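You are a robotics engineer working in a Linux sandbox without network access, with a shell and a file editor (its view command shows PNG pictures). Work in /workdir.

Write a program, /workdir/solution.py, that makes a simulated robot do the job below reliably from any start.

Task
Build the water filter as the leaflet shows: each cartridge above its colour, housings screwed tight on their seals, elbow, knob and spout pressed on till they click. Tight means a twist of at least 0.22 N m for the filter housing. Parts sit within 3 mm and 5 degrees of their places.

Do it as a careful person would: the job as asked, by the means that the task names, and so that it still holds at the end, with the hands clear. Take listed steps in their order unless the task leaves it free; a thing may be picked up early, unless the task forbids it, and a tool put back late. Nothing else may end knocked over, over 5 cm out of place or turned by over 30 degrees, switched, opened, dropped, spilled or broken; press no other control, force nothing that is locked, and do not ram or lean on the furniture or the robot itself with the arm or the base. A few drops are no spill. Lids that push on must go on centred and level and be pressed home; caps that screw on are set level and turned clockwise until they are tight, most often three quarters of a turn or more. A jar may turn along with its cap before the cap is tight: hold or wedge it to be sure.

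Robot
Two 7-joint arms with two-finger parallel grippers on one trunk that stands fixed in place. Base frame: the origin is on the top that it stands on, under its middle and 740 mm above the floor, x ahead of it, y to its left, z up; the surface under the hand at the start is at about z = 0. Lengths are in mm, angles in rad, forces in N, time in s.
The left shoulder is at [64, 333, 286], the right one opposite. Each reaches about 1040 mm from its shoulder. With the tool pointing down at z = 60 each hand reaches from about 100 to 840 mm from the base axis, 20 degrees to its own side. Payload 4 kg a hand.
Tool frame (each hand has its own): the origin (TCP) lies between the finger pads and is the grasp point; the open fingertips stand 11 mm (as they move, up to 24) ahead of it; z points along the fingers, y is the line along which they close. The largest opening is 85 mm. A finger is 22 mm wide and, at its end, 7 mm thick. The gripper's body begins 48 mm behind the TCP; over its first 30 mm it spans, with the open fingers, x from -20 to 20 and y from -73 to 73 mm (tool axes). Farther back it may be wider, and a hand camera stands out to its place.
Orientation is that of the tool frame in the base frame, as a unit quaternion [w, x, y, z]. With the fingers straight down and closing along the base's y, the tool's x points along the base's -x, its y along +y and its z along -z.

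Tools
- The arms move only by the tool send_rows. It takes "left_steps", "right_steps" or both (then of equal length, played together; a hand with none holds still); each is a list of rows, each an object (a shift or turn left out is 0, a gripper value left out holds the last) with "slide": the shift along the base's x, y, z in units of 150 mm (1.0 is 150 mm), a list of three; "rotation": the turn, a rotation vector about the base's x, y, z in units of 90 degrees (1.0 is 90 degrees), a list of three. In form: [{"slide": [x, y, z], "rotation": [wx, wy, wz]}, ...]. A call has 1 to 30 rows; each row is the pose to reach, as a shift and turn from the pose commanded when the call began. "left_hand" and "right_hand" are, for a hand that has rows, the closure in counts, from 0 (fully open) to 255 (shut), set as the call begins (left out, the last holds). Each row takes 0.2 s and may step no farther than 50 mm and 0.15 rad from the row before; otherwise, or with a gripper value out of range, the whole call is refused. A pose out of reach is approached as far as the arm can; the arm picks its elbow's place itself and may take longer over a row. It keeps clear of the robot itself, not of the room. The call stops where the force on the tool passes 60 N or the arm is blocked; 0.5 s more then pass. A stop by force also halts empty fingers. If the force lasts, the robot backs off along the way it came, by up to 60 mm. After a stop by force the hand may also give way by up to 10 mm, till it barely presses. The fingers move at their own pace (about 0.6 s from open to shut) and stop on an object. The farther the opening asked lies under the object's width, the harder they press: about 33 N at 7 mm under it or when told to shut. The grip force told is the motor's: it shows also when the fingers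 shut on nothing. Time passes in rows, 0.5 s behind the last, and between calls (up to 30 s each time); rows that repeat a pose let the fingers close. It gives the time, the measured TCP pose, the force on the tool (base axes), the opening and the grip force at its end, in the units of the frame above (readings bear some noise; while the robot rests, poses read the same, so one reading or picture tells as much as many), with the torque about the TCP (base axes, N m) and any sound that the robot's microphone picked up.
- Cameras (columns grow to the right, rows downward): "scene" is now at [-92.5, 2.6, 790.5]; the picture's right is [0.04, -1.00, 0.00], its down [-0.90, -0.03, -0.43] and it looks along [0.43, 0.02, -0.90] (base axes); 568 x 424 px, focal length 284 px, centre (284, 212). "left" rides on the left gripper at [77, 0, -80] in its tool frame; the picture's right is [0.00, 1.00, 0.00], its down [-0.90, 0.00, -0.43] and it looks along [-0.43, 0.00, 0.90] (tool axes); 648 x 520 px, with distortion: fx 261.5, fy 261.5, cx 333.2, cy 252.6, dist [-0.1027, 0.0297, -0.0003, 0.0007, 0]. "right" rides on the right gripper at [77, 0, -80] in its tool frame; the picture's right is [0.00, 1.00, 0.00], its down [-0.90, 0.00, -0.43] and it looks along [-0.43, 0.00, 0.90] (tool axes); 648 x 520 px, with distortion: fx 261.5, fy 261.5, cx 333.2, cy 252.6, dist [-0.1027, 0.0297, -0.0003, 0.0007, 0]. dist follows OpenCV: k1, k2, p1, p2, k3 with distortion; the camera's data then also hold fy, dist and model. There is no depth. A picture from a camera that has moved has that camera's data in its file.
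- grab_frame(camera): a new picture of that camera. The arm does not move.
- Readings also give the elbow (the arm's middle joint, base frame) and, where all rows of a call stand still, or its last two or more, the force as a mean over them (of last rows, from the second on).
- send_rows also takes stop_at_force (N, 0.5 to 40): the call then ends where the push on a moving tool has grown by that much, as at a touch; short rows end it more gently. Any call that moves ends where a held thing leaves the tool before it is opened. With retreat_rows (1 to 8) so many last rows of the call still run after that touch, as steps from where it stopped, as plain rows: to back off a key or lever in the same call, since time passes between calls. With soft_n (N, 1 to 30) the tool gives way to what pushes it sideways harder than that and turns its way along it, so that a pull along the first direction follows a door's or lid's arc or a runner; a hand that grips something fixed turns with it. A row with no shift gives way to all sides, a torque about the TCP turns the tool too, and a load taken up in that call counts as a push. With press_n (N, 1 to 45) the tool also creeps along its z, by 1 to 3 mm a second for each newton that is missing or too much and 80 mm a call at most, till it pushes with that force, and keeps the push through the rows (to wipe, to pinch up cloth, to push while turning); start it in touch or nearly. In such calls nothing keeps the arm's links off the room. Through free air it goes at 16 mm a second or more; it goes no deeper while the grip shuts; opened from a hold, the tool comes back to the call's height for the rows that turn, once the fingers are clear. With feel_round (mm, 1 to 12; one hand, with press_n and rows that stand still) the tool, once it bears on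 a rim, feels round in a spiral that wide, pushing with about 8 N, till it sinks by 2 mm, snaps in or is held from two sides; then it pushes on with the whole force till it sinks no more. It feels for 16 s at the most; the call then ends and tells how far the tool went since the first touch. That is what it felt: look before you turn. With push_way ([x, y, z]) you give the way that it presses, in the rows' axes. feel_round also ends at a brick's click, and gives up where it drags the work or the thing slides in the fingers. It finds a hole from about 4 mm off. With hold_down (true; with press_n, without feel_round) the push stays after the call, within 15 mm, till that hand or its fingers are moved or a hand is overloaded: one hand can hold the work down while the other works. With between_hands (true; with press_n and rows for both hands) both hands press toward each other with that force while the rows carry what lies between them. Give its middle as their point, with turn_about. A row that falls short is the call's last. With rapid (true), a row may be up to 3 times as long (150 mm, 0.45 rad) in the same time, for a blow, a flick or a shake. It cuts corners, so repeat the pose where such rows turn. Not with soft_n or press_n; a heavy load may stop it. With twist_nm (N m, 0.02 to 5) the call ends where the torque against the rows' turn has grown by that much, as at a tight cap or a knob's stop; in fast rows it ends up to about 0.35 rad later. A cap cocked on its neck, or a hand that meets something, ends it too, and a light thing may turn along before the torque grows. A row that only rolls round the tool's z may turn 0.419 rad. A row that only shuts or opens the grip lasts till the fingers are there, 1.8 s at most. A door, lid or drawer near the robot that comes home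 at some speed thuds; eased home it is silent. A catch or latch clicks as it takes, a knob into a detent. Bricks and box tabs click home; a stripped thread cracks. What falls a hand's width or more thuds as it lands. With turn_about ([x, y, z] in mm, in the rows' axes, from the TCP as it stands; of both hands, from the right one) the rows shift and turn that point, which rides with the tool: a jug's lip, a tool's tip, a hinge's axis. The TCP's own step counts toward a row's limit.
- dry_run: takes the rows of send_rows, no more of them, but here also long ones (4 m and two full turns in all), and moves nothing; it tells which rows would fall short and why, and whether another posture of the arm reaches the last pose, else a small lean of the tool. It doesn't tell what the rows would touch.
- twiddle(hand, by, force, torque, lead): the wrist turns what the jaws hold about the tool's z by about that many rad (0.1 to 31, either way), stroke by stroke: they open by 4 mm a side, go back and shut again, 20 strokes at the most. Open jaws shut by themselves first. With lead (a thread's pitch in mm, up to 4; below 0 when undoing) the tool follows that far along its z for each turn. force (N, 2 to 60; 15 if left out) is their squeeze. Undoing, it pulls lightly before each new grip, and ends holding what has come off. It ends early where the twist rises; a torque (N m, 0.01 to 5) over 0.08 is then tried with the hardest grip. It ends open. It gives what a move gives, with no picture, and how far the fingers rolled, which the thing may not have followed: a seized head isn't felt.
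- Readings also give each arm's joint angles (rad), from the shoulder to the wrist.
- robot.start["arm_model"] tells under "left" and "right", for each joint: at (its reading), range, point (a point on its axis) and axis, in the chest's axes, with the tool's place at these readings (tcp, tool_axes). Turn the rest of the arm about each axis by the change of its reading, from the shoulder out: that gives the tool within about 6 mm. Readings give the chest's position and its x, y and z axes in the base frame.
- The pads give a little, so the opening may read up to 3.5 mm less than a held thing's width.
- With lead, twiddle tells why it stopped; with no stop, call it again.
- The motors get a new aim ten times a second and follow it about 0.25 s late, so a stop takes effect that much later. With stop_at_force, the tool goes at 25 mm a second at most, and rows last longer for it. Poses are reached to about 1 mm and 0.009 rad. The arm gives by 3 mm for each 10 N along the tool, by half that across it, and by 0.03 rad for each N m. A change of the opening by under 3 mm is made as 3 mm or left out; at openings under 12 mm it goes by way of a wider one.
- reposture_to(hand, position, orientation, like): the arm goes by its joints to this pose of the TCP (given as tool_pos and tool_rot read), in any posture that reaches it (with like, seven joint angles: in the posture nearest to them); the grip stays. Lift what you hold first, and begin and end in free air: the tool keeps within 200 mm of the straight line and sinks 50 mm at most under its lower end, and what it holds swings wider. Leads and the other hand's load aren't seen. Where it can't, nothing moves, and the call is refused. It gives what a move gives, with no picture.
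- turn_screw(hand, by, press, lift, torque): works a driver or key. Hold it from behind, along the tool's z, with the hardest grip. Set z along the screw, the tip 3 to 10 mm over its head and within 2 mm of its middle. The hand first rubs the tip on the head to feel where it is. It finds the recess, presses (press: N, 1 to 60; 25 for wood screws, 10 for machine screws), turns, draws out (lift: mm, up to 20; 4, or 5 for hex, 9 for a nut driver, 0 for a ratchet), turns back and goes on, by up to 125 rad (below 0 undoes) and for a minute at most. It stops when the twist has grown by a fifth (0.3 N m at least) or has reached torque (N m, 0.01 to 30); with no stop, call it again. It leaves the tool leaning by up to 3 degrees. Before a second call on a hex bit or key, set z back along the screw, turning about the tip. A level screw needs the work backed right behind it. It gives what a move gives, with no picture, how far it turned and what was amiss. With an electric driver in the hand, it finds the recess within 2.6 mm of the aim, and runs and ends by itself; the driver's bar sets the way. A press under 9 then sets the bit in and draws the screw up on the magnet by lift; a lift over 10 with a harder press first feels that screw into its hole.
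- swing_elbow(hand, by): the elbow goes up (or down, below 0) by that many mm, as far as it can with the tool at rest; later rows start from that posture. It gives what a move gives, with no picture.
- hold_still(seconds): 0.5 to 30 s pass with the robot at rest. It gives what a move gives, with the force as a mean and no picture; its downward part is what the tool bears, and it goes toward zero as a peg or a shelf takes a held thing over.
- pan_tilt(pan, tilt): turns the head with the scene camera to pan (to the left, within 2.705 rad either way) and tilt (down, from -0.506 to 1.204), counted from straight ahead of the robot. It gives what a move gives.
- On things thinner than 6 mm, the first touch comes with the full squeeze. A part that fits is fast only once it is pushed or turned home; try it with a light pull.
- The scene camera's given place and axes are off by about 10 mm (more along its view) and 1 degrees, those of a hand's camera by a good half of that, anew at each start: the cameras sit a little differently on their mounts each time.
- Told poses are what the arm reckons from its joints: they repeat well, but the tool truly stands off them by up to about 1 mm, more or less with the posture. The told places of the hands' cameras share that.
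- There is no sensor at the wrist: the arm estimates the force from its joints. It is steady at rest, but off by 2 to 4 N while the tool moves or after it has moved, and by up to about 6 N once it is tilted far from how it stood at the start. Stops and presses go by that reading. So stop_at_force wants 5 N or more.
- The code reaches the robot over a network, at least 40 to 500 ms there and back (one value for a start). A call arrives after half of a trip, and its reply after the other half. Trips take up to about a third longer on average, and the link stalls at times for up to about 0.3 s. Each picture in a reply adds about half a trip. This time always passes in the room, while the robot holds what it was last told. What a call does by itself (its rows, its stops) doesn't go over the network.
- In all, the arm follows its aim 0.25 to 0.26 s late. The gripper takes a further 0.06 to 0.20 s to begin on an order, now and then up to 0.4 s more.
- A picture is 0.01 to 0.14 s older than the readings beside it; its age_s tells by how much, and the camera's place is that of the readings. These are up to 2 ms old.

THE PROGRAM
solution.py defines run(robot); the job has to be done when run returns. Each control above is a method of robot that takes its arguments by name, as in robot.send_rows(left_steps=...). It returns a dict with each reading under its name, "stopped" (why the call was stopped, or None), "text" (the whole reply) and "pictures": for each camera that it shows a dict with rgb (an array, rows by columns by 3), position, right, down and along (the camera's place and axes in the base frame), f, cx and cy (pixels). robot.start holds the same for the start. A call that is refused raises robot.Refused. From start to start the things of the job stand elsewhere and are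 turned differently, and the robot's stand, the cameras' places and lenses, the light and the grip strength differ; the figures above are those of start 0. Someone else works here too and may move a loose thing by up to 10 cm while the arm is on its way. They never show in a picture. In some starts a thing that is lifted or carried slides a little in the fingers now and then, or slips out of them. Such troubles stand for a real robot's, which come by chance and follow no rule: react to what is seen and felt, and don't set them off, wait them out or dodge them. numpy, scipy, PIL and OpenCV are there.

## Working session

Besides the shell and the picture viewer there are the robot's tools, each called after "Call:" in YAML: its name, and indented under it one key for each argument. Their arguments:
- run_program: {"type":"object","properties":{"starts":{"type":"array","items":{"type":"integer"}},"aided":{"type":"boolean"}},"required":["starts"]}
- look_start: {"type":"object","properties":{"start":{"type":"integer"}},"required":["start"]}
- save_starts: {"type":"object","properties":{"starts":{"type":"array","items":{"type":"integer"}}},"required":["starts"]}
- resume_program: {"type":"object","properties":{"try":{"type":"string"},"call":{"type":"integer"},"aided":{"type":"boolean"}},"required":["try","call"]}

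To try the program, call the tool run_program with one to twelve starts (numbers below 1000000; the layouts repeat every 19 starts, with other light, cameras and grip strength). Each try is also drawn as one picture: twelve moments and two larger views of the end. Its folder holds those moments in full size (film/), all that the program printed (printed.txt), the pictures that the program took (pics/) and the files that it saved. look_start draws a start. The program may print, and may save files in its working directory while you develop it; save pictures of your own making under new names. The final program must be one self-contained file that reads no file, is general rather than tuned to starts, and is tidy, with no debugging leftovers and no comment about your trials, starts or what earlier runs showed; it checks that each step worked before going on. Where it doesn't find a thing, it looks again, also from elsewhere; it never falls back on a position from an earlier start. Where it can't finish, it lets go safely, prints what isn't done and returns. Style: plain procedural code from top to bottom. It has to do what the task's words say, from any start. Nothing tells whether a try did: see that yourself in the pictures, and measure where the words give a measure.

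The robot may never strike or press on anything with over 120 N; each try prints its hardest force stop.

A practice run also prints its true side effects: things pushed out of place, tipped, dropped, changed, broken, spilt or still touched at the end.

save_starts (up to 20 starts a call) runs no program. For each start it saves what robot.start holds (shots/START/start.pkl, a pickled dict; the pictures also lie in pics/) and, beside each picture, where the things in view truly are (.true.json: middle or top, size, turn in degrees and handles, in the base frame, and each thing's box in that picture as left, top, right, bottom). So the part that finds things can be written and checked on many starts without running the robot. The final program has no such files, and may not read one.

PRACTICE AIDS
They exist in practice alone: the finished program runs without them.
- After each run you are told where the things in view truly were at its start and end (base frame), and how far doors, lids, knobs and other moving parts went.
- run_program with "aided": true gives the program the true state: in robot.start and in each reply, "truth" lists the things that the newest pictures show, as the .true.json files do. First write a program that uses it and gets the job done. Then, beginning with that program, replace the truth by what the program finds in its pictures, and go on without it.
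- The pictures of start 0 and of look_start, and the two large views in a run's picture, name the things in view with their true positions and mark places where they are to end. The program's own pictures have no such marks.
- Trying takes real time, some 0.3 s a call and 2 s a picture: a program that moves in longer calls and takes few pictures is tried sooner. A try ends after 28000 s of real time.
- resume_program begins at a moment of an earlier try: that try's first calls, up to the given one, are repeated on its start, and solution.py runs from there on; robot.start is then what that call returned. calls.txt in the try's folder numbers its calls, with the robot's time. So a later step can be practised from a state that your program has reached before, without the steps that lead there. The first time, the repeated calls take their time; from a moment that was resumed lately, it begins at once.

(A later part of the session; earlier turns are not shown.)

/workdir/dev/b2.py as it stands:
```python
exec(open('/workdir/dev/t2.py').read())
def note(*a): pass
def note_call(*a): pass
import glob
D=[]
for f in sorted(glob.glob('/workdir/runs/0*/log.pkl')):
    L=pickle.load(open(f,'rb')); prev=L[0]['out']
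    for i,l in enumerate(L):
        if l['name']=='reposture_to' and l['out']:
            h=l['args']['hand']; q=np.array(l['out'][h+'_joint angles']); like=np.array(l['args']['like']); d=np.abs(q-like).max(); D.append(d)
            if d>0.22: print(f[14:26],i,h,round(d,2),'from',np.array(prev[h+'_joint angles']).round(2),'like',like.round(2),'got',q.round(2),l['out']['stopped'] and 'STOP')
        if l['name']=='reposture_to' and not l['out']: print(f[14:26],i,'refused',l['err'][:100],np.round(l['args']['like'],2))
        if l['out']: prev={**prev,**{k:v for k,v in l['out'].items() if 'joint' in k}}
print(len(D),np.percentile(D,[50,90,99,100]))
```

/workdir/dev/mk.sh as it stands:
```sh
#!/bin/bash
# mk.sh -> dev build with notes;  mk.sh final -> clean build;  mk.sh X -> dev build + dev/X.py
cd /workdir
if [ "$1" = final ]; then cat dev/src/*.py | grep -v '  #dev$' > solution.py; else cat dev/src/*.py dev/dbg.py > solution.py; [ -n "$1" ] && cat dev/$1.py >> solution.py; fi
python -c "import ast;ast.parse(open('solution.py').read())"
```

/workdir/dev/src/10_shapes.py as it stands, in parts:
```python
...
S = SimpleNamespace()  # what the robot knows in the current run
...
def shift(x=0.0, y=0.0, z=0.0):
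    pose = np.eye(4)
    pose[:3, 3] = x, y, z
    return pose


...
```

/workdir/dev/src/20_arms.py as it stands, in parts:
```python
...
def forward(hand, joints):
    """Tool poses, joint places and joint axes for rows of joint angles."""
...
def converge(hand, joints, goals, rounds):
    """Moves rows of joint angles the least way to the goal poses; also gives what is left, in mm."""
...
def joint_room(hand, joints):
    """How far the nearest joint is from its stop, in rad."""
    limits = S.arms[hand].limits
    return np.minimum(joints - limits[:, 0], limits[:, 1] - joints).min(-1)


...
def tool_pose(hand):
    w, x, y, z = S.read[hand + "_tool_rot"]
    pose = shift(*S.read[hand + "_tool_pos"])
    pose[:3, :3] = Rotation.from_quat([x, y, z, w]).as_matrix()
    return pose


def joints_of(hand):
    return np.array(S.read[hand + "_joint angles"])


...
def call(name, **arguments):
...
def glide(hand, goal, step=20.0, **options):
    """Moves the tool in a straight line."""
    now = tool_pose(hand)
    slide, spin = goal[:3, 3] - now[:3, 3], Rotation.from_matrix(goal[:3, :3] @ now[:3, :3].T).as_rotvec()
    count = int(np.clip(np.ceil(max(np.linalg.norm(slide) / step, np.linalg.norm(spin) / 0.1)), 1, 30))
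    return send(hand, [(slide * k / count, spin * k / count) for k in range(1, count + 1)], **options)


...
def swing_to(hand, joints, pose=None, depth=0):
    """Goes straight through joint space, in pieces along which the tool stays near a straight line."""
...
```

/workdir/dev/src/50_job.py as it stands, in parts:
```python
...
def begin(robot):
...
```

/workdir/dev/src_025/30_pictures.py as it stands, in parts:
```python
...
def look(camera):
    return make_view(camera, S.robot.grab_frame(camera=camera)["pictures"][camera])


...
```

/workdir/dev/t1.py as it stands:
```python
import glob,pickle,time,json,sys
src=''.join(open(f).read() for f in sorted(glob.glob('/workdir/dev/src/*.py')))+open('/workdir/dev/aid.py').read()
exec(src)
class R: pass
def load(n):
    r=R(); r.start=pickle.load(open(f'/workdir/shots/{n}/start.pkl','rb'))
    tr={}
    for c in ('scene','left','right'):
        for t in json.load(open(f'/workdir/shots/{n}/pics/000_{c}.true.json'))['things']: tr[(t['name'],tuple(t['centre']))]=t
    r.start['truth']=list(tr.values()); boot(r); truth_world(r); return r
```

```bash
cd /workdir; sed -i 's/runs\/0\*/runs\/02[3-9]*/' dev/b2.py; python dev/b2.py 2>&1 | grep -v refused | cut -c1-230 | tail -40
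```

```text
024_start14/ 11 right 0.25 from [ 0.86 -0.   -0.19  1.85 -0.    1.29  2.1 ] like [ 1.06 -0.01  0.    1.86  0.    1.29 -1.06] got [ 0.81 -0.   -0.24  1.86  0.    1.29 -1.05] None
024_start17/ 10 right 0.25 from [ 0.86 -0.   -0.18  1.86 -0.    1.29  2.1 ] like [ 1.06 -0.01  0.    1.86  0.    1.29 -1.06] got [ 0.81 -0.   -0.24  1.86  0.    1.29 -1.06] None
024_start2/l 18 right 0.28 from [ 0.95  0.04 -0.14  1.82  0.    1.29 -1.09] like [ 1.09  0.03  0.    1.82 -0.    1.29  2.06] got [ 0.82  0.04 -0.28  1.81  0.02  1.29  2.04] None
024_start4/l 18 right 0.28 from [ 0.96  0.04 -0.14  1.82  0.    1.29 -1.09] like [ 1.09  0.03  0.    1.82 -0.    1.29  2.06] got [ 0.82  0.04 -0.27  1.81  0.01  1.29  2.04] None
024_start9/l 19 right 0.29 from [ 0.95  0.04 -0.14  1.81  0.    1.29 -1.09] like [ 1.09  0.03  0.    1.82 -0.    1.29  2.06] got [ 0.82  0.04 -0.28  1.81  0.02  1.29  2.04] None
025_start1/l 209 right 0.83 from [-0.46 -0.6  -2.38  1.49 -0.6  -0.08 -1.63] like [ 0.27 -0.91 -1.23  0.75 -1.57  0.02 -0.75] got [ 0.22 -0.67 -2.06  0.75 -1.19 -0.33 -0.37] None
025_start1/l 214 right 1.14 from [ 0.06 -0.51  0.92  1.32 -1.39 -1.67 -2.12] like [ 0.74 -0.81  0.52  1.87 -1.22 -1.59 -2.42] got [-0.4  -0.45  0.38  1.87 -1.68 -0.64 -2.53] None
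027_start37/ 40 left 0.48 from [ 0.26  0.09 -0.63  1.71  0.62  1.83  2.43] like [-0.79 -0.01 -1.22  1.31  1.07  0.3   1.23] got [-0.31 -0.01 -0.76  1.31  1.1   0.33  1.21] None
028_start0/l 207 left 0.23 from [ 0.88  0.63 -0.04  1.47  0.    1.06  0.13] like [-0.84 -0.03 -0.98  1.93 -0.57  1.06 -0.08] got [-0.61 -0.03 -0.77  1.93 -0.56  1.06 -0.09] None
028_start7/l 2 left 0.68 from [ 0.36  0.3   0.8   1.47 -0.21  1.46 -2.7 ] like [ 0.35  0.04  0.78  0.6  -0.85  1.3  -2.66] got [ 0.3   0.16  0.79  1.28 -0.39  1.47 -2.68] STOP
1517 [0.03 0.09 0.2  1.14]
```

```bash
cd /workdir; cat > dev/b1.py <<'E'
exec(open('/workdir/dev/t2.py').read())
def note(*a): pass
def note_call(*a): pass
L=pickle.load(open('/workdir/runs/028_start7/log.pkl','rb'))
r=R(); r.start=L[0]['out']; begin(r)
a=np.array(L[1]['out']['left_joint angles']); b=np.array(L[2]['args']['like']); s=np.array(L[2]['out']['left_joint angles'])
goal=forward('left',b)[0][0]
for f in np.arange(.16,.36,.02):
    q=a+(s-a)/f; t=forward('left',q)[0][0]; print(round(f,2),q.round(2),(t[:3,3]-goal[:3,3]).round(),np.degrees(Rotation.from_matrix(t[:3,:3]@goal[:3,:3].T).as_rotvec()).round())
print(S.arms['left'].limits)
for name,n in (('025_start1',209),('025_start1',214),('027_start37',40)):
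    L=pickle.load(open(f'/workdir/runs/{name}/log.pkl','rb')); r=R(); r.start=L[0]['out']; begin(r)
    h=L[n]['args']['hand']; prev=[l for l in L[:n] if l['out'] and h+'_joint angles' in l['out']][-1]['out']
    a=np.array(prev[h+'_joint angles']); b=np.array(L[n]['args']['like']); g=np.array(L[n]['out'][h+'_joint angles'])
    print(name,n,L[n]['out']['clock']-prev['clock'],L[n]['out']['stopped'])
    for e in (b,g):
        rows=np.linspace(a,e,13); p=forward(h,rows)[0][:,:3,3]; print(p[0].round(),p[-1].round(),'bulge',np.linalg.norm(p-np.linspace(p[0],p[-1],13),axis=1).max().round(),'sink',(p[[0,-1],2].min()-p[:,2].min()).round())
E
python dev/b1.py
```

```text
0.16 [ 0.01 -0.55  0.74  0.25 -1.3   1.48 -2.56] [-582.  -52.  176.] [ 13. -50.  -8.]
0.18 [ 0.05 -0.46  0.75  0.39 -1.18  1.48 -2.57] [-450.    7.  169.] [  6. -37.  -4.]
0.2 [ 0.08 -0.38  0.75  0.5  -1.08  1.48 -2.59] [-346.   44.  138.] [  2. -26.  -2.]
0.22 [ 0.11 -0.32  0.76  0.59 -1.    1.48 -2.6 ] [-267.   69.   99.] [ -1. -16.   0.]
0.24 [ 0.13 -0.27  0.76  0.66 -0.94  1.48 -2.61] [-206.   85.   57.] [-2. -9.  2.]
0.26 [ 0.14 -0.23  0.76  0.72 -0.88  1.47 -2.61] [-160.   96.   16.] [-3. -2.  4.]
0.28 [ 0.16 -0.19  0.77  0.78 -0.83  1.47 -2.62] [-124.  104.  -23.] [-4.  4.  5.]
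0.3 [ 0.17 -0.16  0.77  0.82 -0.79  1.47 -2.63] [-97. 110. -58.] [-4.  9.  6.]
0.32 [ 0.18 -0.13  0.77  0.86 -0.76  1.47 -2.63] [-76. 114. -91.] [-4. 14.  7.]
0.34 [ 0.2  -0.11  0.77  0.9  -0.72  1.47 -2.63] [ -60.  117. -120.] [-4. 18.  8.]
[[-3.05  3.05]
 [-2.2   2.2 ]
 [-3.05  3.05]
 [ 0.03  2.53]
 [-3.05  3.05]
 [-2.04  2.04]
 [-3.05  3.05]]
025_start1 209 4.300000000000011 None
[-332.  332.  443.] [-644. -114.  917.] bulge 148.0 sink 0.0
[-332.  332.  443.] [-645. -115.  917.] bulge 100.0 sink 0.0
025_start1 214 3.8000000000000114 None
[-243. -746.  725.] [ 184. -779.  688.] bulge 65.0 sink 0.0
[-243. -746.  725.] [ 183. -778.  688.] bulge 66.0 sink 0.0
027_start37 40 5.200000000000003 None
[324. 284. 409.] [622. 147. 825.] bulge 116.0 sink 0.0
[324. 284. 409.] [622. 147. 826.] bulge 118.0 sink 0.0
```

```bash
cd /workdir; cat > dev/x1.py <<'E'

def _run(robot):
    begin(robot); S.wall=2000; S.furniture=[]
    t=tool_pose('left'); glide('left',shift(z=70)@t); t=tool_pose('left')
    for dy in (45,35,28,22,16,10,5):
        q=converge('left',joints_of('left')[None],shift(y=dy)@t,6)[0][0]
        try:
            swing_to('left',q,None,3); print(dy,'went',S.read['left_tool_pos']); break
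        except Setback as e: print(dy,str(e)[:90], S.read['left_tool_pos'])
        if tool_pose('left')[1,3]>t[1,3]+3: break
E
dev/mk.sh x1
```

```text
(no output)
```

Call:
run_program:
  starts: [7]
  aided: true

```text
start 7: the program ran to its end; ended at 3 s after 2 calls; force stops 0; side effects: none; picture: runs/029_start7/film.png
truly, at the start (base frame, mm): housing seal middle [259.0, 87.0, 19.0], turned -95.0 degrees; sediment cartridge middle [440.0, -222.0, 40.0], turned 141.0 degrees; housing seal middle [251.0, 3.0, 19.0], turned -95.0 degrees; carbon cartridge middle [75.0, -200.0, 40.0], turned -174.0 degrees; housing seal middle [244.0, -82.0, 19.0], turned -95.0 degrees; mineral cartridge middle [451.0, -15.0, 40.0], turned 119.0 degrees; filter housing middle [399.0, 299.0, 26.0], turned 140.0 degrees; filter housing middle [377.0, 418.0, 26.0], turned -110.0 degrees; filter housing middle [197.0, 302.0, 26.0], turned -49.0 degrees; inlet elbow middle [248.0, 192.0, 9.0], turned 52.0 degrees; valve knob middle [319.0, -246.0, 12.0], turned -57.0 degrees; swivel spout middle [160.0, 70.0, 9.0], turned 17.0 degrees; filter base middle [365.0, 60.0, 25.0], turned -90.0 degrees; seal board middle [251.0, 3.0, 12.0], turned -95.0 degrees; filter leaflet middle [609.0, 60.0, 133.0], turned -90.0 degrees; tap cover middle [400.0, -335.0, 19.0], turned -90.0 degrees
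truly, at the end (base frame, mm): housing seal middle [259.0, 87.0, 19.0], turned -95.0 degrees; sediment cartridge middle [440.0, -222.0, 40.0], turned 141.0 degrees; housing seal middle [251.0, 3.0, 19.0], turned -95.0 degrees; carbon cartridge middle [75.0, -200.0, 40.0], turned -174.0 degrees; housing seal middle [244.0, -82.0, 19.0], turned -95.0 degrees; mineral cartridge middle [451.0, -15.0, 40.0], turned 119.0 degrees; filter housing middle [399.0, 299.0, 26.0], turned 140.0 degrees; filter housing middle [377.0, 418.0, 26.0], turned -110.0 degrees; filter housing middle [197.0, 302.0, 26.0], turned -49.0 degrees; inlet elbow middle [248.0, 192.0, 9.0], turned 52.0 degrees; valve knob middle [319.0, -246.0, 12.0], turned -57.0 degrees; swivel spout middle [160.0, 70.0, 9.0], turned 17.0 degrees; filter base middle [365.0, 60.0, 25.0], turned -90.0 degrees; seal board middle [251.0, 3.0, 12.0], turned -95.0 degrees; filter leaflet middle [609.0, 60.0, 133.0], turned -90.0 degrees; tap cover middle [400.0, -335.0, 19.0], turned -90.0 degrees
45 went [467.3, 429.0, 344.0]
real 1 cpu 1
```

```bash
cd /workdir; python - <<'E'
import pickle,numpy as np
L=pickle.load(open('/workdir/runs/029_start7/log.pkl','rb'))
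for l in L[1:]: print(l['name'],{k:v for k,v in l['args'].items() if 'steps' not in k},'\n',l['out']['text'])
E
```

```text
send_rows {} 
 clock: 1.5
left_tool_pos: [465.4, 418.6, 342.2]
left_tool_rot: [0.0, 0.0, 1.0, -0.001]
left_contact_force: [-0.4, -0.5, -1.3]
left_torque: [0.14, -0.08, -0.1]
left_grip_width: 85.1
left_grip_force: 0.1
left_joint angles: [0.361, 0.293, 0.798, 1.477, -0.211, 1.463, -2.704]
left_elbow: [179.9, 292.1, 687.0]
right_tool_pos: [374.7, -32.8, 321.3]
right_tool_rot: [0.0, 0.0, 1.0, 0.0]
right_contact_force: [0.0, 0.0, 0.0]
right_torque: [0.0, 0.0, 0.0]
right_grip_width: 85.1
right_grip_force: 0.0
right_joint angles: [0.695, 0.302, -0.082, 1.452, 0.024, 1.389, 2.363]
right_elbow: [159.1, -254.0, 688.1]
left joints allow a turn about the tool's z of: [6.109, -1.047]
chest position: [0.1, 0.0, 285.7]
chest axes: [[1.0, 0.0, 0.0], [0.0, 1.0, 0.0], [0.0, 0.0, 1.0]]
head pan, tilt: [0.298, 1.107]
reposture_to {'hand': 'left', 'position': [465.40000000000003, 463.6, 342.19999999999993], 'orientation': [-1.7410467185171296e-17, -5.300698714374518e-17, 0.999999500000375, -0.0009999995000003871], 'like': [0.24758034658299738, 0.32728115443307654, 0.8146772723102091, 1.4386550475466207, -0.23891932593663942, 1.4778250706482854, -2.578965531014138]} 
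 clock: 2.8
left_tool_pos: [467.3, 429.0, 344.0]
left_tool_rot: [0.007, -0.001, 1.0, 0.003]
left_contact_force: [-14.9, -46.4, 9.0]
left_torque: [2.39, -0.73, 0.75]
left_grip_width: 79.2
left_grip_force: 0.1
left_joint angles: [0.351, 0.291, 0.813, 1.475, -0.213, 1.45, -2.679]
left_elbow: [180.0, 293.9, 687.2]
right_tool_pos: [374.6, -32.8, 321.6]
right_tool_rot: [0.0, 0.0, 1.0, 0.001]
right_contact_force: [0.0, 0.0, 0.0]
right_torque: [0.0, -0.01, 0.0]
right_grip_width: 85.1
right_grip_force: 0.1
right_joint angles: [0.695, 0.302, -0.082, 1.452, 0.024, 1.389, 2.363]
right_elbow: [159.1, -254.0, 688.1]
chest position: [0.0, -0.2, 285.7]
chest axes: [[1.0, 0.0, 0.0003], [0.0, 1.0, 0.0007], [-0.0003, -0.0007, 1.0]]
head pan, tilt: [0.298, 1.107]
```

```bash
cd /workdir; cat > dev/x1.py <<'E'

def _run(robot):
    begin(robot); S.wall=2000; S.furniture=[]
    ims=[]
    for pan,tilt in ((0.8,0.0),(0.8,0.7),(1.5,0.2),(0.0,0.1)):
        call('pan_tilt',pan=pan,tilt=tilt); ims.append(look('scene').rgb)
    cv2.imwrite('walls.png',np.vstack([np.hstack(ims[:2]),np.hstack(ims[2:])])[...,::-1])
    for q in ([0.3623518276125534, 0.2949739010153392, 0.8009627917843364, 1.4740925979344144, -0.21321351282363699, 1.4617620427789035, -2.7012163320354796],[0.351, 0.04, 0.782, 0.6, -0.853, 1.3, -2.66]):
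        try: swing_to('left',np.array(q),None,3)
        except Setback as e: print(str(e)[:50])
        print(S.read['clock'],S.read['left_joint angles'],S.read['left_tool_pos'])
E
dev/mk.sh x1
```

```text
(no output)
```

Call:
run_program:
  starts: [7]
  aided: true

```text
start 7: the program ran to its end; ended at 14 s after 10 calls; force stops 0; side effects: none; picture: runs/030_start7/film.png
truly, at the start (base frame, mm): housing seal middle [259.0, 87.0, 19.0], turned -95.0 degrees; sediment cartridge middle [440.0, -222.0, 40.0], turned 141.0 degrees; housing seal middle [251.0, 3.0, 19.0], turned -95.0 degrees; carbon cartridge middle [75.0, -200.0, 40.0], turned -174.0 degrees; housing seal middle [244.0, -82.0, 19.0], turned -95.0 degrees; mineral cartridge middle [451.0, -15.0, 40.0], turned 119.0 degrees; filter housing middle [399.0, 299.0, 26.0], turned 140.0 degrees; filter housing middle [377.0, 418.0, 26.0], turned -110.0 degrees; filter housing middle [197.0, 302.0, 26.0], turned -49.0 degrees; inlet elbow middle [248.0, 192.0, 9.0], turned 52.0 degrees; valve knob middle [319.0, -246.0, 12.0], turned -57.0 degrees; swivel spout middle [160.0, 70.0, 9.0], turned 17.0 degrees; filter base middle [365.0, 60.0, 25.0], turned -90.0 degrees; seal board middle [251.0, 3.0, 12.0], turned -95.0 degrees; filter leaflet middle [609.0, 60.0, 133.0], turned -90.0 degrees; tap cover middle [400.0, -335.0, 19.0], turned -90.0 degrees
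truly, at the end (base frame, mm): housing seal middle [259.0, 87.0, 19.0], turned -95.0 degrees; sediment cartridge middle [440.0, -222.0, 40.0], turned 141.0 degrees; housing seal middle [251.0, 3.0, 19.0], turned -95.0 degrees; housing seal middle [244.0, -82.0, 19.0], turned -95.0 degrees; mineral cartridge middle [451.0, -15.0, 40.0], turned 119.0 degrees; filter housing middle [399.0, 299.0, 26.0], turned 140.0 degrees; filter housing middle [377.0, 418.0, 26.0], turned -110.0 degrees; filter housing middle [197.0, 302.0, 26.0], turned -49.0 degrees; inlet elbow middle [248.0, 192.0, 9.0], turned 52.0 degrees; valve knob middle [319.0, -246.0, 12.0], turned -57.0 degrees; swivel spout middle [160.0, 70.0, 9.0], turned 17.0 degrees; filter base middle [365.0, 60.0, 25.0], turned -90.0 degrees; seal board middle [251.0, 3.0, 12.0], turned -95.0 degrees; filter leaflet middle [609.0, 60.0, 133.0], turned -90.0 degrees; tap cover middle [400.0, -335.0, 19.0], turned -90.0 degrees; knurled clamp ring middle [320.0, -340.0, 12.0], turned -90.0 degrees
10.5 [0.36, 0.297, 0.798, 1.471, -0.213, 1.464, -2.702] [466.9, 418.5, 342.1]
13.6 [0.232, 0.04, 0.642, 0.599, -0.834, 1.293, -2.665] [538.0, 277.5, 905.1]
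real 5 cpu 1
```

View /workdir/runs/030_start7/walls.png

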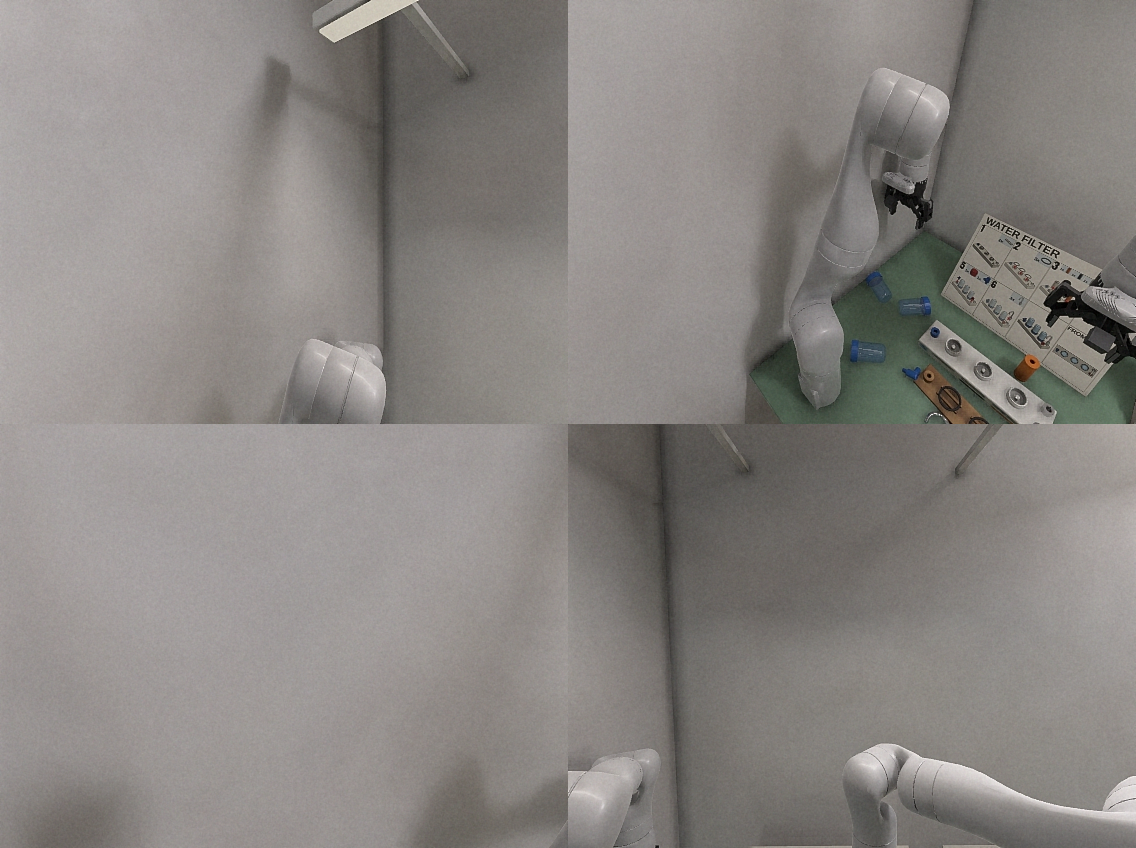

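```bash
cd /workdir; cat > dev/b1.py <<'E'
exec(open('/workdir/dev/t2.py').read())
def note(*a): pass
def note_call(*a): pass
L=pickle.load(open('/workdir/runs/028_start7/log.pkl','rb'))
r=R(); r.start=L[0]['out']; begin(r)
a=np.array(L[1]['out']['left_joint angles']); b=np.array(L[2]['args']['like']); s=np.array(L[2]['out']['left_joint angles'])
goal=forward('left',b)[0][0]; st=forward('left',s)[0][0]
rng=np.random.default_rng(0)
q,left=converge('left',b+rng.normal(0,1.2,(3000,7)),goal[None],40); q=q[(left<1)&(joint_room('left',q)>0)]
res=[]
for e in q:
    rows=np.linspace(a,e,60); T=forward('left',rows)[0]
    d=np.linalg.norm(T[:,:3,3]-st[:3,3],axis=1)+3*np.degrees(Rotation.from_matrix(T[:,:3,:3]@st[:3,:3].T).magnitude()); k=d.argmin(); res.append((d[k],k,e,rows[k]))
for d,k,e,row in sorted(res,key=lambda t:t[0])[:6]: print(round(d,1),k,e.round(2),row.round(2))
print(s)
E
python dev/b1.py
```

```text
40.5 15 [ 0.87  0.13  1.72  0.61 -1.27  1.44 -2.59] [ 0.49  0.25  1.03  1.25 -0.48  1.46 -2.67]
40.5 15 [ 0.87  0.14  1.73  0.61 -1.28  1.44 -2.59] [ 0.49  0.25  1.03  1.25 -0.48  1.46 -2.67]
40.5 15 [ 0.87  0.14  1.73  0.61 -1.28  1.44 -2.59] [ 0.49  0.25  1.04  1.25 -0.48  1.46 -2.67]
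40.5 15 [ 0.88  0.13  1.72  0.61 -1.26  1.43 -2.59] [ 0.49  0.25  1.03  1.25 -0.48  1.46 -2.67]
40.6 15 [ 0.87  0.14  1.75  0.61 -1.3   1.45 -2.59] [ 0.49  0.26  1.04  1.25 -0.49  1.46 -2.67]
40.7 15 [ 0.88  0.13  1.7   0.61 -1.24  1.43 -2.59] [ 0.49  0.25  1.03  1.25 -0.47  1.45 -2.67]
[ 0.3   0.16  0.79  1.28 -0.39  1.47 -2.68]
```

```bash
cd /workdir; cat > dev/b2.py <<'E'
exec(open('/workdir/dev/t2.py').read())
def note(*a): pass
def note_call(*a): pass
import glob
D=[]
for f in sorted(glob.glob('/workdir/runs/02[3-8]*/log.pkl')):
    L=pickle.load(open(f,'rb')); r=R(); r.start=L[0]['out']; begin(r); E=[]
    for i,l in enumerate(L):
        p=L[i-1]
        if i and l['name']=='reposture_to' and l['out'] and p['name']=='reposture_to' and p['out'] and p['args']['hand']==l['args']['hand']:
            h=l['args']['hand']; q=np.array(l['out'][h+'_joint angles']); a=np.array(p['out'][h+'_joint angles']); like=np.array(l['args']['like'])
            T=forward(h,np.linspace(a,q,20))[0]; path=np.linalg.norm(np.diff(T[:,:3,3],axis=0),axis=1).sum(); rot=Rotation.from_matrix(T[1:,:3,:3]@np.swapaxes(T[:-1,:3,:3],1,2)).magnitude().sum()
            E.append((np.abs(like-a).max(),path,rot,l['out']['clock']-p['out']['clock'],f[14:26],i))
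    D+=E
X=np.array([d[:4] for d in D]); 
best=None
for a in np.arange(1,4,.1):
  for b in np.arange(0,.012,.0004):
    for c in np.arange(0,3,.2):
      p=np.maximum.reduce([a*X[:,0],b*X[:,1],c*X[:,2]]); e=X[:,3]-p; m=np.median(e); s=np.abs(e-m).mean()
      if best is None or s<best[0]: best=(s,a,b,c,m,e-m)
print(len(X),best[:5]); e=best[5]; print(np.percentile(e,[1,10,50,90,99]))
for k in np.argsort(-e)[:12]: print(np.round(D[k][:4],2),D[k][4:],e[k].round(2))
E
python dev/b2.py 2>&1 | cut -c1-230 | tail -40
```

```text
617 (np.float64(0.18443876999568948), np.float64(2.9000000000000017), np.float64(0.0032), np.float64(1.2000000000000002), np.float64(0.8036218762615723))
[-0.59 -0.27  0.    0.32  0.68]
[  1.21 666.71   1.46   5.8 ] ('028_start1/l', 344) 1.48
[  1.31 160.82   1.81   5.7 ] ('025_start1/l', 296) 1.1
[  0.68 453.66   1.21   3.8 ] ('025_start1/l', 214) 1.03
[  0.71 458.4    1.01   3.6 ] ('028_start1/l', 333) 0.75
[  0.49 462.8    0.89   3.  ] ('025_start0/l', 85) 0.72
[  0.93 326.43   1.14   4.2 ] ('024_start4/l', 36) 0.71
[  0.44 503.39   0.93   3.1 ] ('025_start0/l', 157) 0.69
[  0.73 661.18   1.49   3.6 ] ('028_start0/l', 233) 0.68
[  1.11 153.9    1.93   4.7 ] ('028_start1/l', 375) 0.67
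[  0.3  297.07   0.49   2.4 ] ('025_start1/l', 196) 0.65
[  1.27 407.45   1.46   5.1 ] ('027_start34/', 33) 0.62
[  0.65 681.47   1.27   3.6 ] ('027_start36/', 44) 0.62
```

```bash
cd /workdir; cat > dev/x1.py <<'E'

def _run(robot):
    r=robot.reposture_to(**{'hand': 'left', 'position': [537.5937356891463, 277.7598481153591, 905.5284844177268], 'orientation': [0.6315409002490928, 0.1627607244483854, 0.7495338821657043, -0.1134195634589126], 'like': [0.351, 0.04, 0.782, 0.6, -0.8530000000000001, 1.3, -2.66]})
    print(r['clock'],r['left_joint angles'],r['left_tool_pos'],r['stopped'])
def run(robot): _run(robot)
E
dev/mk.sh x1
```

```text
(no output)
```

Call:
resume_program:
  try: "028_start7"
  call: 1
  aided: true

```text
start 7: the program ran to its end; ended at 3 s after 1 calls; force stops 0; side effects: none; picture: runs/031_start7/film.png
truly, at the start (base frame, mm): housing seal middle [259.0, 87.0, 19.0], turned -95.0 degrees; sediment cartridge middle [440.0, -222.0, 40.0], turned 141.0 degrees; housing seal middle [251.0, 3.0, 19.0], turned -95.0 degrees; carbon cartridge middle [75.0, -200.0, 40.0], turned -174.0 degrees; housing seal middle [244.0, -82.0, 19.0], turned -95.0 degrees; mineral cartridge middle [451.0, -15.0, 40.0], turned 119.0 degrees; filter housing middle [399.0, 299.0, 26.0], turned 140.0 degrees; filter housing middle [377.0, 418.0, 26.0], turned -110.0 degrees; filter housing middle [197.0, 302.0, 26.0], turned -49.0 degrees; inlet elbow middle [248.0, 192.0, 9.0], turned 52.0 degrees; valve knob middle [319.0, -246.0, 12.0], turned -57.0 degrees; swivel spout middle [160.0, 70.0, 9.0], turned 17.0 degrees; filter base middle [365.0, 60.0, 25.0], turned -90.0 degrees; seal board middle [251.0, 3.0, 12.0], turned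 -95.0 degrees; filter leaflet middle [609.0, 60.0, 133.0], turned -90.0 degrees; tap cover middle [400.0, -335.0, 19.0], turned -90.0 degrees
truly, at the end (base frame, mm): housing seal middle [259.0, 87.0, 19.0], turned -95.0 degrees; sediment cartridge middle [440.0, -222.0, 40.0], turned 141.0 degrees; housing seal middle [251.0, 3.0, 19.0], turned -95.0 degrees; carbon cartridge middle [75.0, -200.0, 40.0], turned -174.0 degrees; housing seal middle [244.0, -82.0, 19.0], turned -95.0 degrees; mineral cartridge middle [451.0, -15.0, 40.0], turned 119.0 degrees; filter housing middle [399.0, 299.0, 26.0], turned 140.0 degrees; filter housing middle [377.0, 418.0, 26.0], turned -110.0 degrees; filter housing middle [197.0, 302.0, 26.0], turned -49.0 degrees; inlet elbow middle [248.0, 192.0, 9.0], turned 52.0 degrees; valve knob middle [319.0, -246.0, 12.0], turned -57.0 degrees; swivel spout middle [160.0, 70.0, 9.0], turned 17.0 degrees; filter base middle [365.0, 60.0, 25.0], turned -90.0 degrees; seal board middle [251.0, 3.0, 12.0], turned -95.0 degrees; filter leaflet middle [609.0, 60.0, 133.0], turned -90.0 degrees; tap cover middle [400.0, -335.0, 19.0], turned -90.0 degrees
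3.4 [0.302, 0.152, 0.787, 1.258, -0.387, 1.471, -2.683] [524.7, 410.4, 480.5] stopped (left hand): the arm was blocked; the commanded pose is now the measured one
```

```bash
cd /workdir; cat > dev/x1.py <<'E'

def _run(robot):
    begin(robot); S.wall=2000; S.furniture=[]
    a=np.array([0.3623518276125534, 0.2949739010153392, 0.8009627917843364, 1.4740925979344144, -0.21321351282363699, 1.4617620427789035, -2.7012163320354796]); b=np.array([0.351, 0.04, 0.782, 0.6, -0.853, 1.3, -2.66])
    d=np.array([.35,0,0,0,0,0,0])
    for k in range(10):
        swing_to('left',a+d,None,3); t=S.read['clock']
        try: swing_to('left',b+d,None,3)
        except Setback as e: print(str(e)[:50])
        print(round(S.read['clock']-t,1),S.read['left_joint angles'])
E
dev/mk.sh x1
```

```text
(no output)
```

Call:
run_program:
  starts: [7]
  aided: true

```text
start 7: the program ran to its end; ended at 56 s after 20 calls; force stops 0; side effects: none; picture: runs/032_start7/film.png
truly, at the start (base frame, mm): housing seal middle [259.0, 87.0, 19.0], turned -95.0 degrees; sediment cartridge middle [440.0, -222.0, 40.0], turned 141.0 degrees; housing seal middle [251.0, 3.0, 19.0], turned -95.0 degrees; carbon cartridge middle [75.0, -200.0, 40.0], turned -174.0 degrees; housing seal middle [244.0, -82.0, 19.0], turned -95.0 degrees; mineral cartridge middle [451.0, -15.0, 40.0], turned 119.0 degrees; filter housing middle [399.0, 299.0, 26.0], turned 140.0 degrees; filter housing middle [377.0, 418.0, 26.0], turned -110.0 degrees; filter housing middle [197.0, 302.0, 26.0], turned -49.0 degrees; inlet elbow middle [248.0, 192.0, 9.0], turned 52.0 degrees; valve knob middle [319.0, -246.0, 12.0], turned -57.0 degrees; swivel spout middle [160.0, 70.0, 9.0],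 turned 17.0 degrees; filter base middle [365.0, 60.0, 25.0], turned -90.0 degrees; seal board middle [251.0, 3.0, 12.0], turned -95.0 degrees; filter leaflet middle [609.0, 60.0, 133.0], turned -90.0 degrees; tap cover middle [400.0, -335.0, 19.0], turned -90.0 degrees
truly, at the end (base frame, mm): housing seal middle [259.0, 87.0, 19.0], turned -95.0 degrees; sediment cartridge middle [440.0, -222.0, 40.0], turned 141.0 degrees; housing seal middle [251.0, 3.0, 19.0], turned -95.0 degrees; carbon cartridge middle [75.0, -200.0, 40.0], turned -174.0 degrees; housing seal middle [244.0, -82.0, 19.0], turned -95.0 degrees; mineral cartridge middle [451.0, -15.0, 40.0], turned 119.0 degrees; filter housing middle [399.0, 299.0, 26.0], turned 140.0 degrees; filter housing middle [377.0, 418.0, 26.0], turned -110.0 degrees; filter housing middle [197.0, 302.0, 26.0], turned -49.0 degrees; inlet elbow middle [248.0, 192.0, 9.0], turned 52.0 degrees; valve knob middle [319.0, -246.0, 12.0], turned -57.0 degrees; swivel spout middle [160.0, 70.0, 9.0], turned 17.0 degrees; filter base middle [365.0, 60.0, 25.0], turned -90.0 degrees; seal board middle [251.0, 3.0, 12.0], turned -95.0 degrees; filter leaflet middle [609.0, 60.0, 133.0], turned -90.0 degrees; tap cover middle [400.0, -335.0, 19.0], turned -90.0 degrees
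3.1 [0.567, 0.044, 0.632, 0.59, -0.838, 1.3, -2.672]
3.1 [0.559, 0.038, 0.607, 0.599, -0.819, 1.288, -2.669]
3.2 [0.625, 0.047, 0.709, 0.586, -0.853, 1.307, -2.662]
3.1 [0.611, 0.04, 0.67, 0.595, -0.826, 1.293, -2.672]
3.1 [0.559, 0.04, 0.614, 0.592, -0.82, 1.293, -2.672]
it found no way there; nothing moved
0.0 [0.689, 0.284, 0.761, 1.478, -0.199, 1.45, -2.714]
3.1 [0.606, 0.038, 0.665, 0.6, -0.834, 1.293, -2.662]
3.2 [0.538, 0.049, 0.609, 0.579, -0.841, 1.309, -2.674]
3.1 [0.559, 0.04, 0.62, 0.599, -0.834, 1.293, -2.662]
3.1 [0.572, 0.04, 0.637, 0.595, -0.838, 1.295, -2.667]
real 17 cpu 1
```

```bash
cd /workdir; cat > dev/x1.py <<'E'

def _run(robot):
    begin(robot); S.wall=2000; S.furniture=[]
    glide('left',shift(0,-60,70)@tool_pose('left'))
    a=np.array([0.75, 0.295, 0.80, 1.474, -0.213, 1.46, -2.70])
    for j2,j4 in ((0.04,0.6),(0.2,0.6),(0.04,0.9),(0.2,0.4)):
        b=np.array([0.75, j2, 0.782, j4, -0.853, 1.3, -2.66]); out=[]
        for k in range(25):
            for q in (a,b):
                t=S.read['clock']; q=q+S.dice.normal(0,.01,7)
                try: swing_to('left',q,None,3); out.append((S.read['clock']-t,np.abs(joints_of('left')-q).max()))
                except Setback as e: out.append((-1,0))
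        out=np.array(out); print(j2,j4,'refused',(out[::2,0]<0).sum(),(out[1::2,0]<0).sum(),'dur',np.sort(out[::2,0])[[12,-2,-1]],np.sort(out[1::2,0])[[12,-2,-1]],'dev',np.sort(out[1::2,1])[[12,-2,-1]])
E
dev/mk.sh x1
```

```text
(no output)
```

Call:
run_program:
  starts: [0]
  aided: true

```text
start 0: the program ran to its end; ended at 646 s after 201 calls; force stops 0; side effects: none; picture: runs/033_start0/film.png
truly, at the start (base frame, mm): housing seal middle [253.0, 78.0, 19.0], turned -89.0 degrees; sediment cartridge middle [411.0, -310.0, 40.0], turned 155.0 degrees; housing seal middle [254.0, -7.0, 19.0], turned -89.0 degrees; carbon cartridge middle [97.0, 16.0, 40.0], turned 74.0 degrees; housing seal middle [255.0, -92.0, 19.0], turned -89.0 degrees; mineral cartridge middle [263.0, -244.0, 40.0], turned -15.0 degrees; filter housing middle [437.0, 371.0, 26.0], turned -2.0 degrees; filter housing middle [345.0, 261.0, 26.0], turned 100.0 degrees; filter housing middle [239.0, 303.0, 26.0], turned 94.0 degrees; inlet elbow middle [169.0, -48.0, 8.0], turned 158.0 degrees; valve knob middle [473.0, -189.0, 12.0], turned 31.0 degrees; swivel spout middle [452.0, -253.0, 9.0], turned -77.0 degrees; filter base middle [365.0, 10.0, 25.0], turned -90.0 degrees; seal board middle [254.0, -7.0, 12.0], turned -89.0 degrees; filter leaflet middle [610.0, 123.0, 133.0], turned -87.0 degrees; tap cover middle [400.0, -385.0, 19.0], turned -90.0 degrees
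truly, at the end (base frame, mm): housing seal middle [253.0, 78.0, 19.0], turned -89.0 degrees; sediment cartridge middle [411.0, -310.0, 40.0], turned 155.0 degrees; housing seal middle [254.0, -7.0, 19.0], turned -89.0 degrees; carbon cartridge middle [97.0, 16.0, 40.0], turned 74.0 degrees; housing seal middle [255.0, -92.0, 19.0], turned -89.0 degrees; mineral cartridge middle [263.0, -244.0, 40.0], turned -15.0 degrees; filter housing middle [437.0, 371.0, 26.0], turned -2.0 degrees; filter housing middle [345.0, 261.0, 26.0], turned 100.0 degrees; filter housing middle [239.0, 303.0, 26.0], turned 94.0 degrees; inlet elbow middle [169.0, -48.0, 8.0], turned 158.0 degrees; valve knob middle [473.0, -189.0, 12.0], turned 31.0 degrees; swivel spout middle [452.0, -253.0, 9.0], turned -77.0 degrees; filter base middle [365.0, 10.0, 25.0], turned -90.0 degrees; seal board middle [254.0, -7.0, 12.0], turned -89.0 degrees; filter leaflet middle [610.0, 123.0, 133.0], turned -87.0 degrees; tap cover middle [400.0, -385.0, 19.0], turned -90.0 degrees
0.04 0.6 refused 2 2 dur [3.3 3.4 4.1] [3.3 3.5 3.7] dev [0.15 0.18 0.2 ]
0.2 0.6 refused 0 2 dur [3.3 3.5 3.5] [3.3 3.4 3.5] dev [0.07 0.12 0.12]
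0.04 0.9 refused 0 0 dur [3.  3.  3.3] [2.9 3.  3.3] dev [0.11 0.15 0.15]
0.2 0.4 refused 0 0 dur [3.8 3.9 3.9] [3.9 4.2 5.9] dev [0.1  0.13 0.14]
real 205 cpu 1
```

```bash
cd /workdir; cat > dev/b2.py <<'E'
exec(open('/workdir/dev/t2.py').read())
import glob
for f in sorted(glob.glob('/workdir/runs/02[3-9]*/log.pkl')+glob.glob('/workdir/runs/03[23]*/log.pkl')):
    L=pickle.load(open(f,'rb')); prev=dict(L[0]['out'])
    for i,l in enumerate(L):
        if l['name']=='reposture_to':
            h=l['args']['hand']; a=np.array(prev[h+'_joint angles']); like=np.array(l['args']['like'])
            if not l['out']: print(f[14:25],i,h[0],l['err'][:12],a.round(2),like.round(2))
            elif '033' in f and l['out']['clock']-prev['clock']>4.05: print('long',i,l['out']['clock']-prev['clock'],a.round(2),like.round(2),l['out'][h+'_joint angles'], l['out']['text'][-200:])
        if l['out']: prev.update({k:v for k,v in l['out'].items() if k!='pictures'})
E
python dev/b2.py 2>&1 | cut -c1-230 | tail -60
```

```text
025_start1/ 189 r it found no  [-0.12 -0.07 -1.12  0.25  0.94  1.66 -0.3 ] [ 0.12 -0.68 -1.4   0.52  1.    1.4  -0.23]
025_start1/ 191 r it found no  [-0.03 -0.37 -1.28  0.36  0.97  1.54 -0.25] [ 0.12 -0.68 -1.4   0.52  1.    1.4  -0.23]
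025_start1/ 194 r it found no  [ 0.12 -0.67 -1.45  0.52  1.06  1.41 -0.24] [ 0.36 -1.3  -1.68  0.8   1.06  1.14 -0.17]
025_start1/ 232 l it found no  [ 0.23  0.03 -0.61  0.61 -1.68 -1.29 -1.54] [ 0.06 -0.1  -0.68  1.1  -1.64 -0.76 -1.33]
025_start1/ 294 r it found no  [ 1.11  0.97 -0.44  1.16 -2.41 -1.11 -1.71] [ 1.42  0.51 -0.02  1.74 -1.31 -0.93  0.89]
025_start1/ 357 r it found no  [ 1.05  0.98 -0.49  1.21 -2.44 -0.72 -1.32] [ 1.32  0.72 -0.49  1.7  -1.46 -1.5   0.81]
028_start1/ 345 r it found no  [ 2.43 -0.05 -0.73  1.98 -1.03  1.05  1.88] [ 1.62 -1.33 -0.68  2.43 -1.72  0.49  1.39]
028_start1/ 347 r it found no  [ 2.02 -0.7  -0.7   2.21 -1.39  0.78  1.64] [ 1.62 -1.33 -0.68  2.43 -1.72  0.49  1.39]
028_start1/ 349 r it found no  [ 1.8  -1.03 -0.69  2.32 -1.57  0.65  1.52] [ 1.62 -1.33 -0.68  2.43 -1.72  0.49  1.39]
028_start1/ 351 r it found no  [ 1.83 -1.07 -0.77  2.38 -1.7   0.37  1.52] [ 1.62 -1.33 -0.68  2.43 -1.72  0.49  1.39]
028_start1/ 354 r it found no  [ 1.55 -0.8  -0.26  1.46 -1.61  0.48  0.85] [ 1.53 -0.62  0.3   1.72 -1.81 -0.06  1.5 ]
028_start1/ 356 r it found no  [ 1.52 -0.71  0.02  1.59 -1.7   0.22  1.15] [ 1.53 -0.62  0.3   1.72 -1.81 -0.06  1.5 ]
028_start1/ 359 r it found no  [ 1.55 -0.62  0.3   1.72 -1.75 -0.08  1.44] [ 0.93  0.68 -0.57  1.84 -1.41 -0.65  1.17]
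032_start7/ 12 l it found no  [ 0.69  0.28  0.76  1.48 -0.2   1.45 -2.71] [ 0.7   0.04  0.78  0.6  -0.85  1.3  -2.66]
long 2 4.1 [ 1.16  0.66  2.    1.58 -0.61  1.82 -2.37] [ 0.75  0.29  0.81  1.48 -0.22  1.46 -2.69] [0.752, 0.298, 0.817, 1.471, -0.225, 1.471, -2.681]  -0.03, 1.56, 0.01, 1.213, 2.353]
right_elbow: [172.9, -230.1, 678.9]
chest position: [-0.1, -0.0, 285.8]
chest axes: [[1.0, 0.0, 0.0], [0.0, 1.0, 0.0], [0.0, 0.0, 1.0]]
head pan, tilt: [0.038, 1.129]
033_start0/ 16 l it found no  [ 0.62  0.04  0.61  0.6  -0.82  1.3  -2.67] [ 0.74  0.28  0.81  1.48 -0.21  1.45 -2.69]
033_start0/ 23 l it found no  [ 0.76  0.3   0.81  1.48 -0.21  1.46 -2.72] [ 0.75  0.03  0.79  0.6  -0.85  1.29 -2.67]
033_start0/ 38 l it found no  [ 0.64  0.04  0.7   0.59 -0.86  1.31 -2.66] [ 0.76  0.29  0.81  1.48 -0.22  1.46 -2.71]
033_start0/ 43 l it found no  [ 0.72  0.28  0.74  1.47 -0.23  1.46 -2.72] [ 0.74  0.03  0.79  0.59 -0.87  1.31 -2.65]
033_start0/ 59 l it found no  [ 0.74  0.28  0.79  1.48 -0.19  1.44 -2.7 ] [ 0.75  0.2   0.79  0.59 -0.83  1.29 -2.65]
033_start0/ 77 l it found no  [ 0.74  0.29  0.8   1.47 -0.22  1.46 -2.69] [ 0.74  0.22  0.78  0.6  -0.84  1.31 -2.66]
long 161 4.199999999999989 [ 0.74  0.3   0.8   1.48 -0.2   1.47 -2.7 ] [ 0.74  0.2   0.77  0.39 -0.85  1.3  -2.66] [0.705, 0.199, 0.698, 0.389, -0.808, 1.292, -2.66] 0.049, 1.56, 0.019, 1.213, 2.346]
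right_elbow: [174.0, -231.8, 679.1]
chest position: [-0.1, -0.0, 285.8]
chest axes: [[1.0, 0.0, 0.0], [0.0, 1.0, 0.0], [0.0, 0.0, 1.0]]
head pan, tilt: [0.038, 1.129]
long 175 4.2000000000000455 [ 0.73  0.27  0.78  1.5  -0.21  1.44 -2.71] [ 0.75  0.2   0.78  0.39 -0.85  1.3  -2.65] [0.693, 0.202, 0.661, 0.379, -0.789, 1.3, -2.669] 0.051, 1.56, 0.019, 1.213, 2.346]
right_elbow: [174.0, -231.8, 679.1]
chest position: [-0.1, -0.0, 285.8]
chest axes: [[1.0, 0.0, 0.0], [0.0, 1.0, 0.0], [0.0, 0.0, 1.0]]
head pan, tilt: [0.038, 1.129]
long 185 4.100000000000023 [ 0.75  0.29  0.78  1.47 -0.21  1.47 -2.7 ] [ 0.75  0.2   0.76  0.4  -0.86  1.3  -2.65] [0.682, 0.197, 0.641, 0.382, -0.798, 1.299, -2.674] 0.052, 1.56, 0.021, 1.213, 2.344]
right_elbow: [174.0, -231.8, 679.1]
chest position: [-0.1, -0.0, 285.8]
chest axes: [[1.0, 0.0, 0.0], [0.0, 1.0, 0.0], [0.0, 0.0, 1.0]]
head pan, tilt: [0.038, 1.129]
long 189 4.199999999999932 [ 0.75  0.29  0.8   1.48 -0.21  1.48 -2.7 ] [ 0.75  0.2   0.78  0.41 -0.86  1.3  -2.67] [0.721, 0.195, 0.703, 0.412, -0.817, 1.29, -2.676] 0.054, 1.56, 0.021, 1.213, 2.344]
right_elbow: [174.0, -232.0, 679.0]
chest position: [-0.1, -0.0, 285.8]
chest axes: [[1.0, 0.0, 0.0], [0.0, 1.0, 0.0], [0.0, 0.0, 1.0]]
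head pan, tilt: [0.038, 1.129]
long 191 5.899999999999977 [ 0.72  0.29  0.76  1.48 -0.19  1.48 -2.7 ] [ 0.75  0.2   0.76  0.4  -0.85  1.28 -2.66] [0.74, 0.195, 0.705, 0.412, -0.808, 1.269, -2.667] 0.054, 1.56, 0.021, 1.213, 2.344]
right_elbow: [175.2, -232.0, 678.9]
chest position: [-0.1, -0.0, 285.8]
chest axes: [[1.0, 0.0, 0.0], [0.0, 1.0, 0.0], [0.0, 0.0, 1.0]]
head pan, tilt: [0.038, 1.129]
```

```bash
cd /workdir; cat > dev/x1.py <<'E'

def _run(robot):
    begin(robot); S.wall=2000; S.furniture=[]
    glide('left',shift(0,-60,70)@tool_pose('left'))
    for a in ([0.75, 0.295, 0.80, 1.474, -0.213, 1.46, -2.70],[0.75, 0.04, 0.782, .6, -0.853, 1.3, -2.66],[0.3, 0.3, 0, 1.474, 0, 1.36, -1]):
        a=np.array(a); out=[]
        for k in range(4):
            try: swing_to('left',a,None,0); break
            except Setback as e: pass
        for k in range(70):
            t=S.read['clock']; q=a+np.array([.1,0,0,.1,0,0,.1])*(k%2)+S.dice.normal(0,.01,7)
            try: swing_to('left',q,None,3); out.append((S.read['clock']-t,*(joints_of('left')-q)[[0,2]]))
            except Setback as e: out.append((-1,0,0))
        out=np.array(out); print('refused',(out[:,0]<0).sum(),'dur',np.sort(out[:,0])[[35,-3,-2,-1]],'dev',np.sort(out[:,2])[[0,1,10,35,-10,-2,-1]])
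E
dev/mk.sh x1
```

```text
(no output)
```

Call:
run_program:
  starts: [0]
  aided: true

```text
start 0: the program ran to its end; ended at 331 s after 214 calls; force stops 0; side effects: none; picture: runs/034_start0/film.png
truly, at the start (base frame, mm): housing seal middle [253.0, 78.0, 19.0], turned -89.0 degrees; sediment cartridge middle [411.0, -310.0, 40.0], turned 155.0 degrees; housing seal middle [254.0, -7.0, 19.0], turned -89.0 degrees; carbon cartridge middle [97.0, 16.0, 40.0], turned 74.0 degrees; housing seal middle [255.0, -92.0, 19.0], turned -89.0 degrees; mineral cartridge middle [263.0, -244.0, 40.0], turned -15.0 degrees; filter housing middle [437.0, 371.0, 26.0], turned -2.0 degrees; filter housing middle [345.0, 261.0, 26.0], turned 100.0 degrees; filter housing middle [239.0, 303.0, 26.0], turned 94.0 degrees; inlet elbow middle [169.0, -48.0, 8.0], turned 158.0 degrees; valve knob middle [473.0, -189.0, 12.0], turned 31.0 degrees; swivel spout middle [452.0, -253.0, 9.0], turned -77.0 degrees; filter base middle [365.0, 10.0, 25.0], turned -90.0 degrees; seal board middle [254.0, -7.0, 12.0], turned -89.0 degrees; filter leaflet middle [610.0, 123.0, 133.0], turned -87.0 degrees; tap cover middle [400.0, -385.0, 19.0], turned -90.0 degrees
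truly, at the end (base frame, mm): housing seal middle [253.0, 78.0, 19.0], turned -89.0 degrees; sediment cartridge middle [411.0, -310.0, 40.0], turned 155.0 degrees; housing seal middle [254.0, -7.0, 19.0], turned -89.0 degrees; carbon cartridge middle [97.0, 16.0, 40.0], turned 74.0 degrees; housing seal middle [255.0, -92.0, 19.0], turned -89.0 degrees; mineral cartridge middle [263.0, -244.0, 40.0], turned -15.0 degrees; filter housing middle [437.0, 371.0, 26.0], turned -2.0 degrees; filter housing middle [345.0, 261.0, 26.0], turned 100.0 degrees; filter housing middle [239.0, 303.0, 26.0], turned 94.0 degrees; inlet elbow middle [169.0, -48.0, 8.0], turned 158.0 degrees; valve knob middle [473.0, -189.0, 12.0], turned 31.0 degrees; swivel spout middle [452.0, -253.0, 9.0], turned -77.0 degrees; filter base middle [365.0, 10.0, 25.0], turned -90.0 degrees; filter leaflet middle [610.0, 123.0, 133.0], turned -87.0 degrees; seal board middle [254.0, -7.0, 12.0], turned -89.0 degrees; tap cover middle [400.0, -385.0, 19.0], turned -90.0 degrees
refused 0 dur [1.4 1.6 1.6 1.6] dev [-0.05 -0.05 -0.03 -0.02  0.02  0.03  0.04]
refused 0 dur [1.4 2.1 2.2 2.2] dev [-0.27 -0.26 -0.2  -0.13 -0.03  0.04  0.04]
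refused 0 dur [1.4 2.2 2.2 2.2] dev [-0.04 -0.04 -0.01 -0.    0.01  0.05  0.05]
real 104 cpu 2
```

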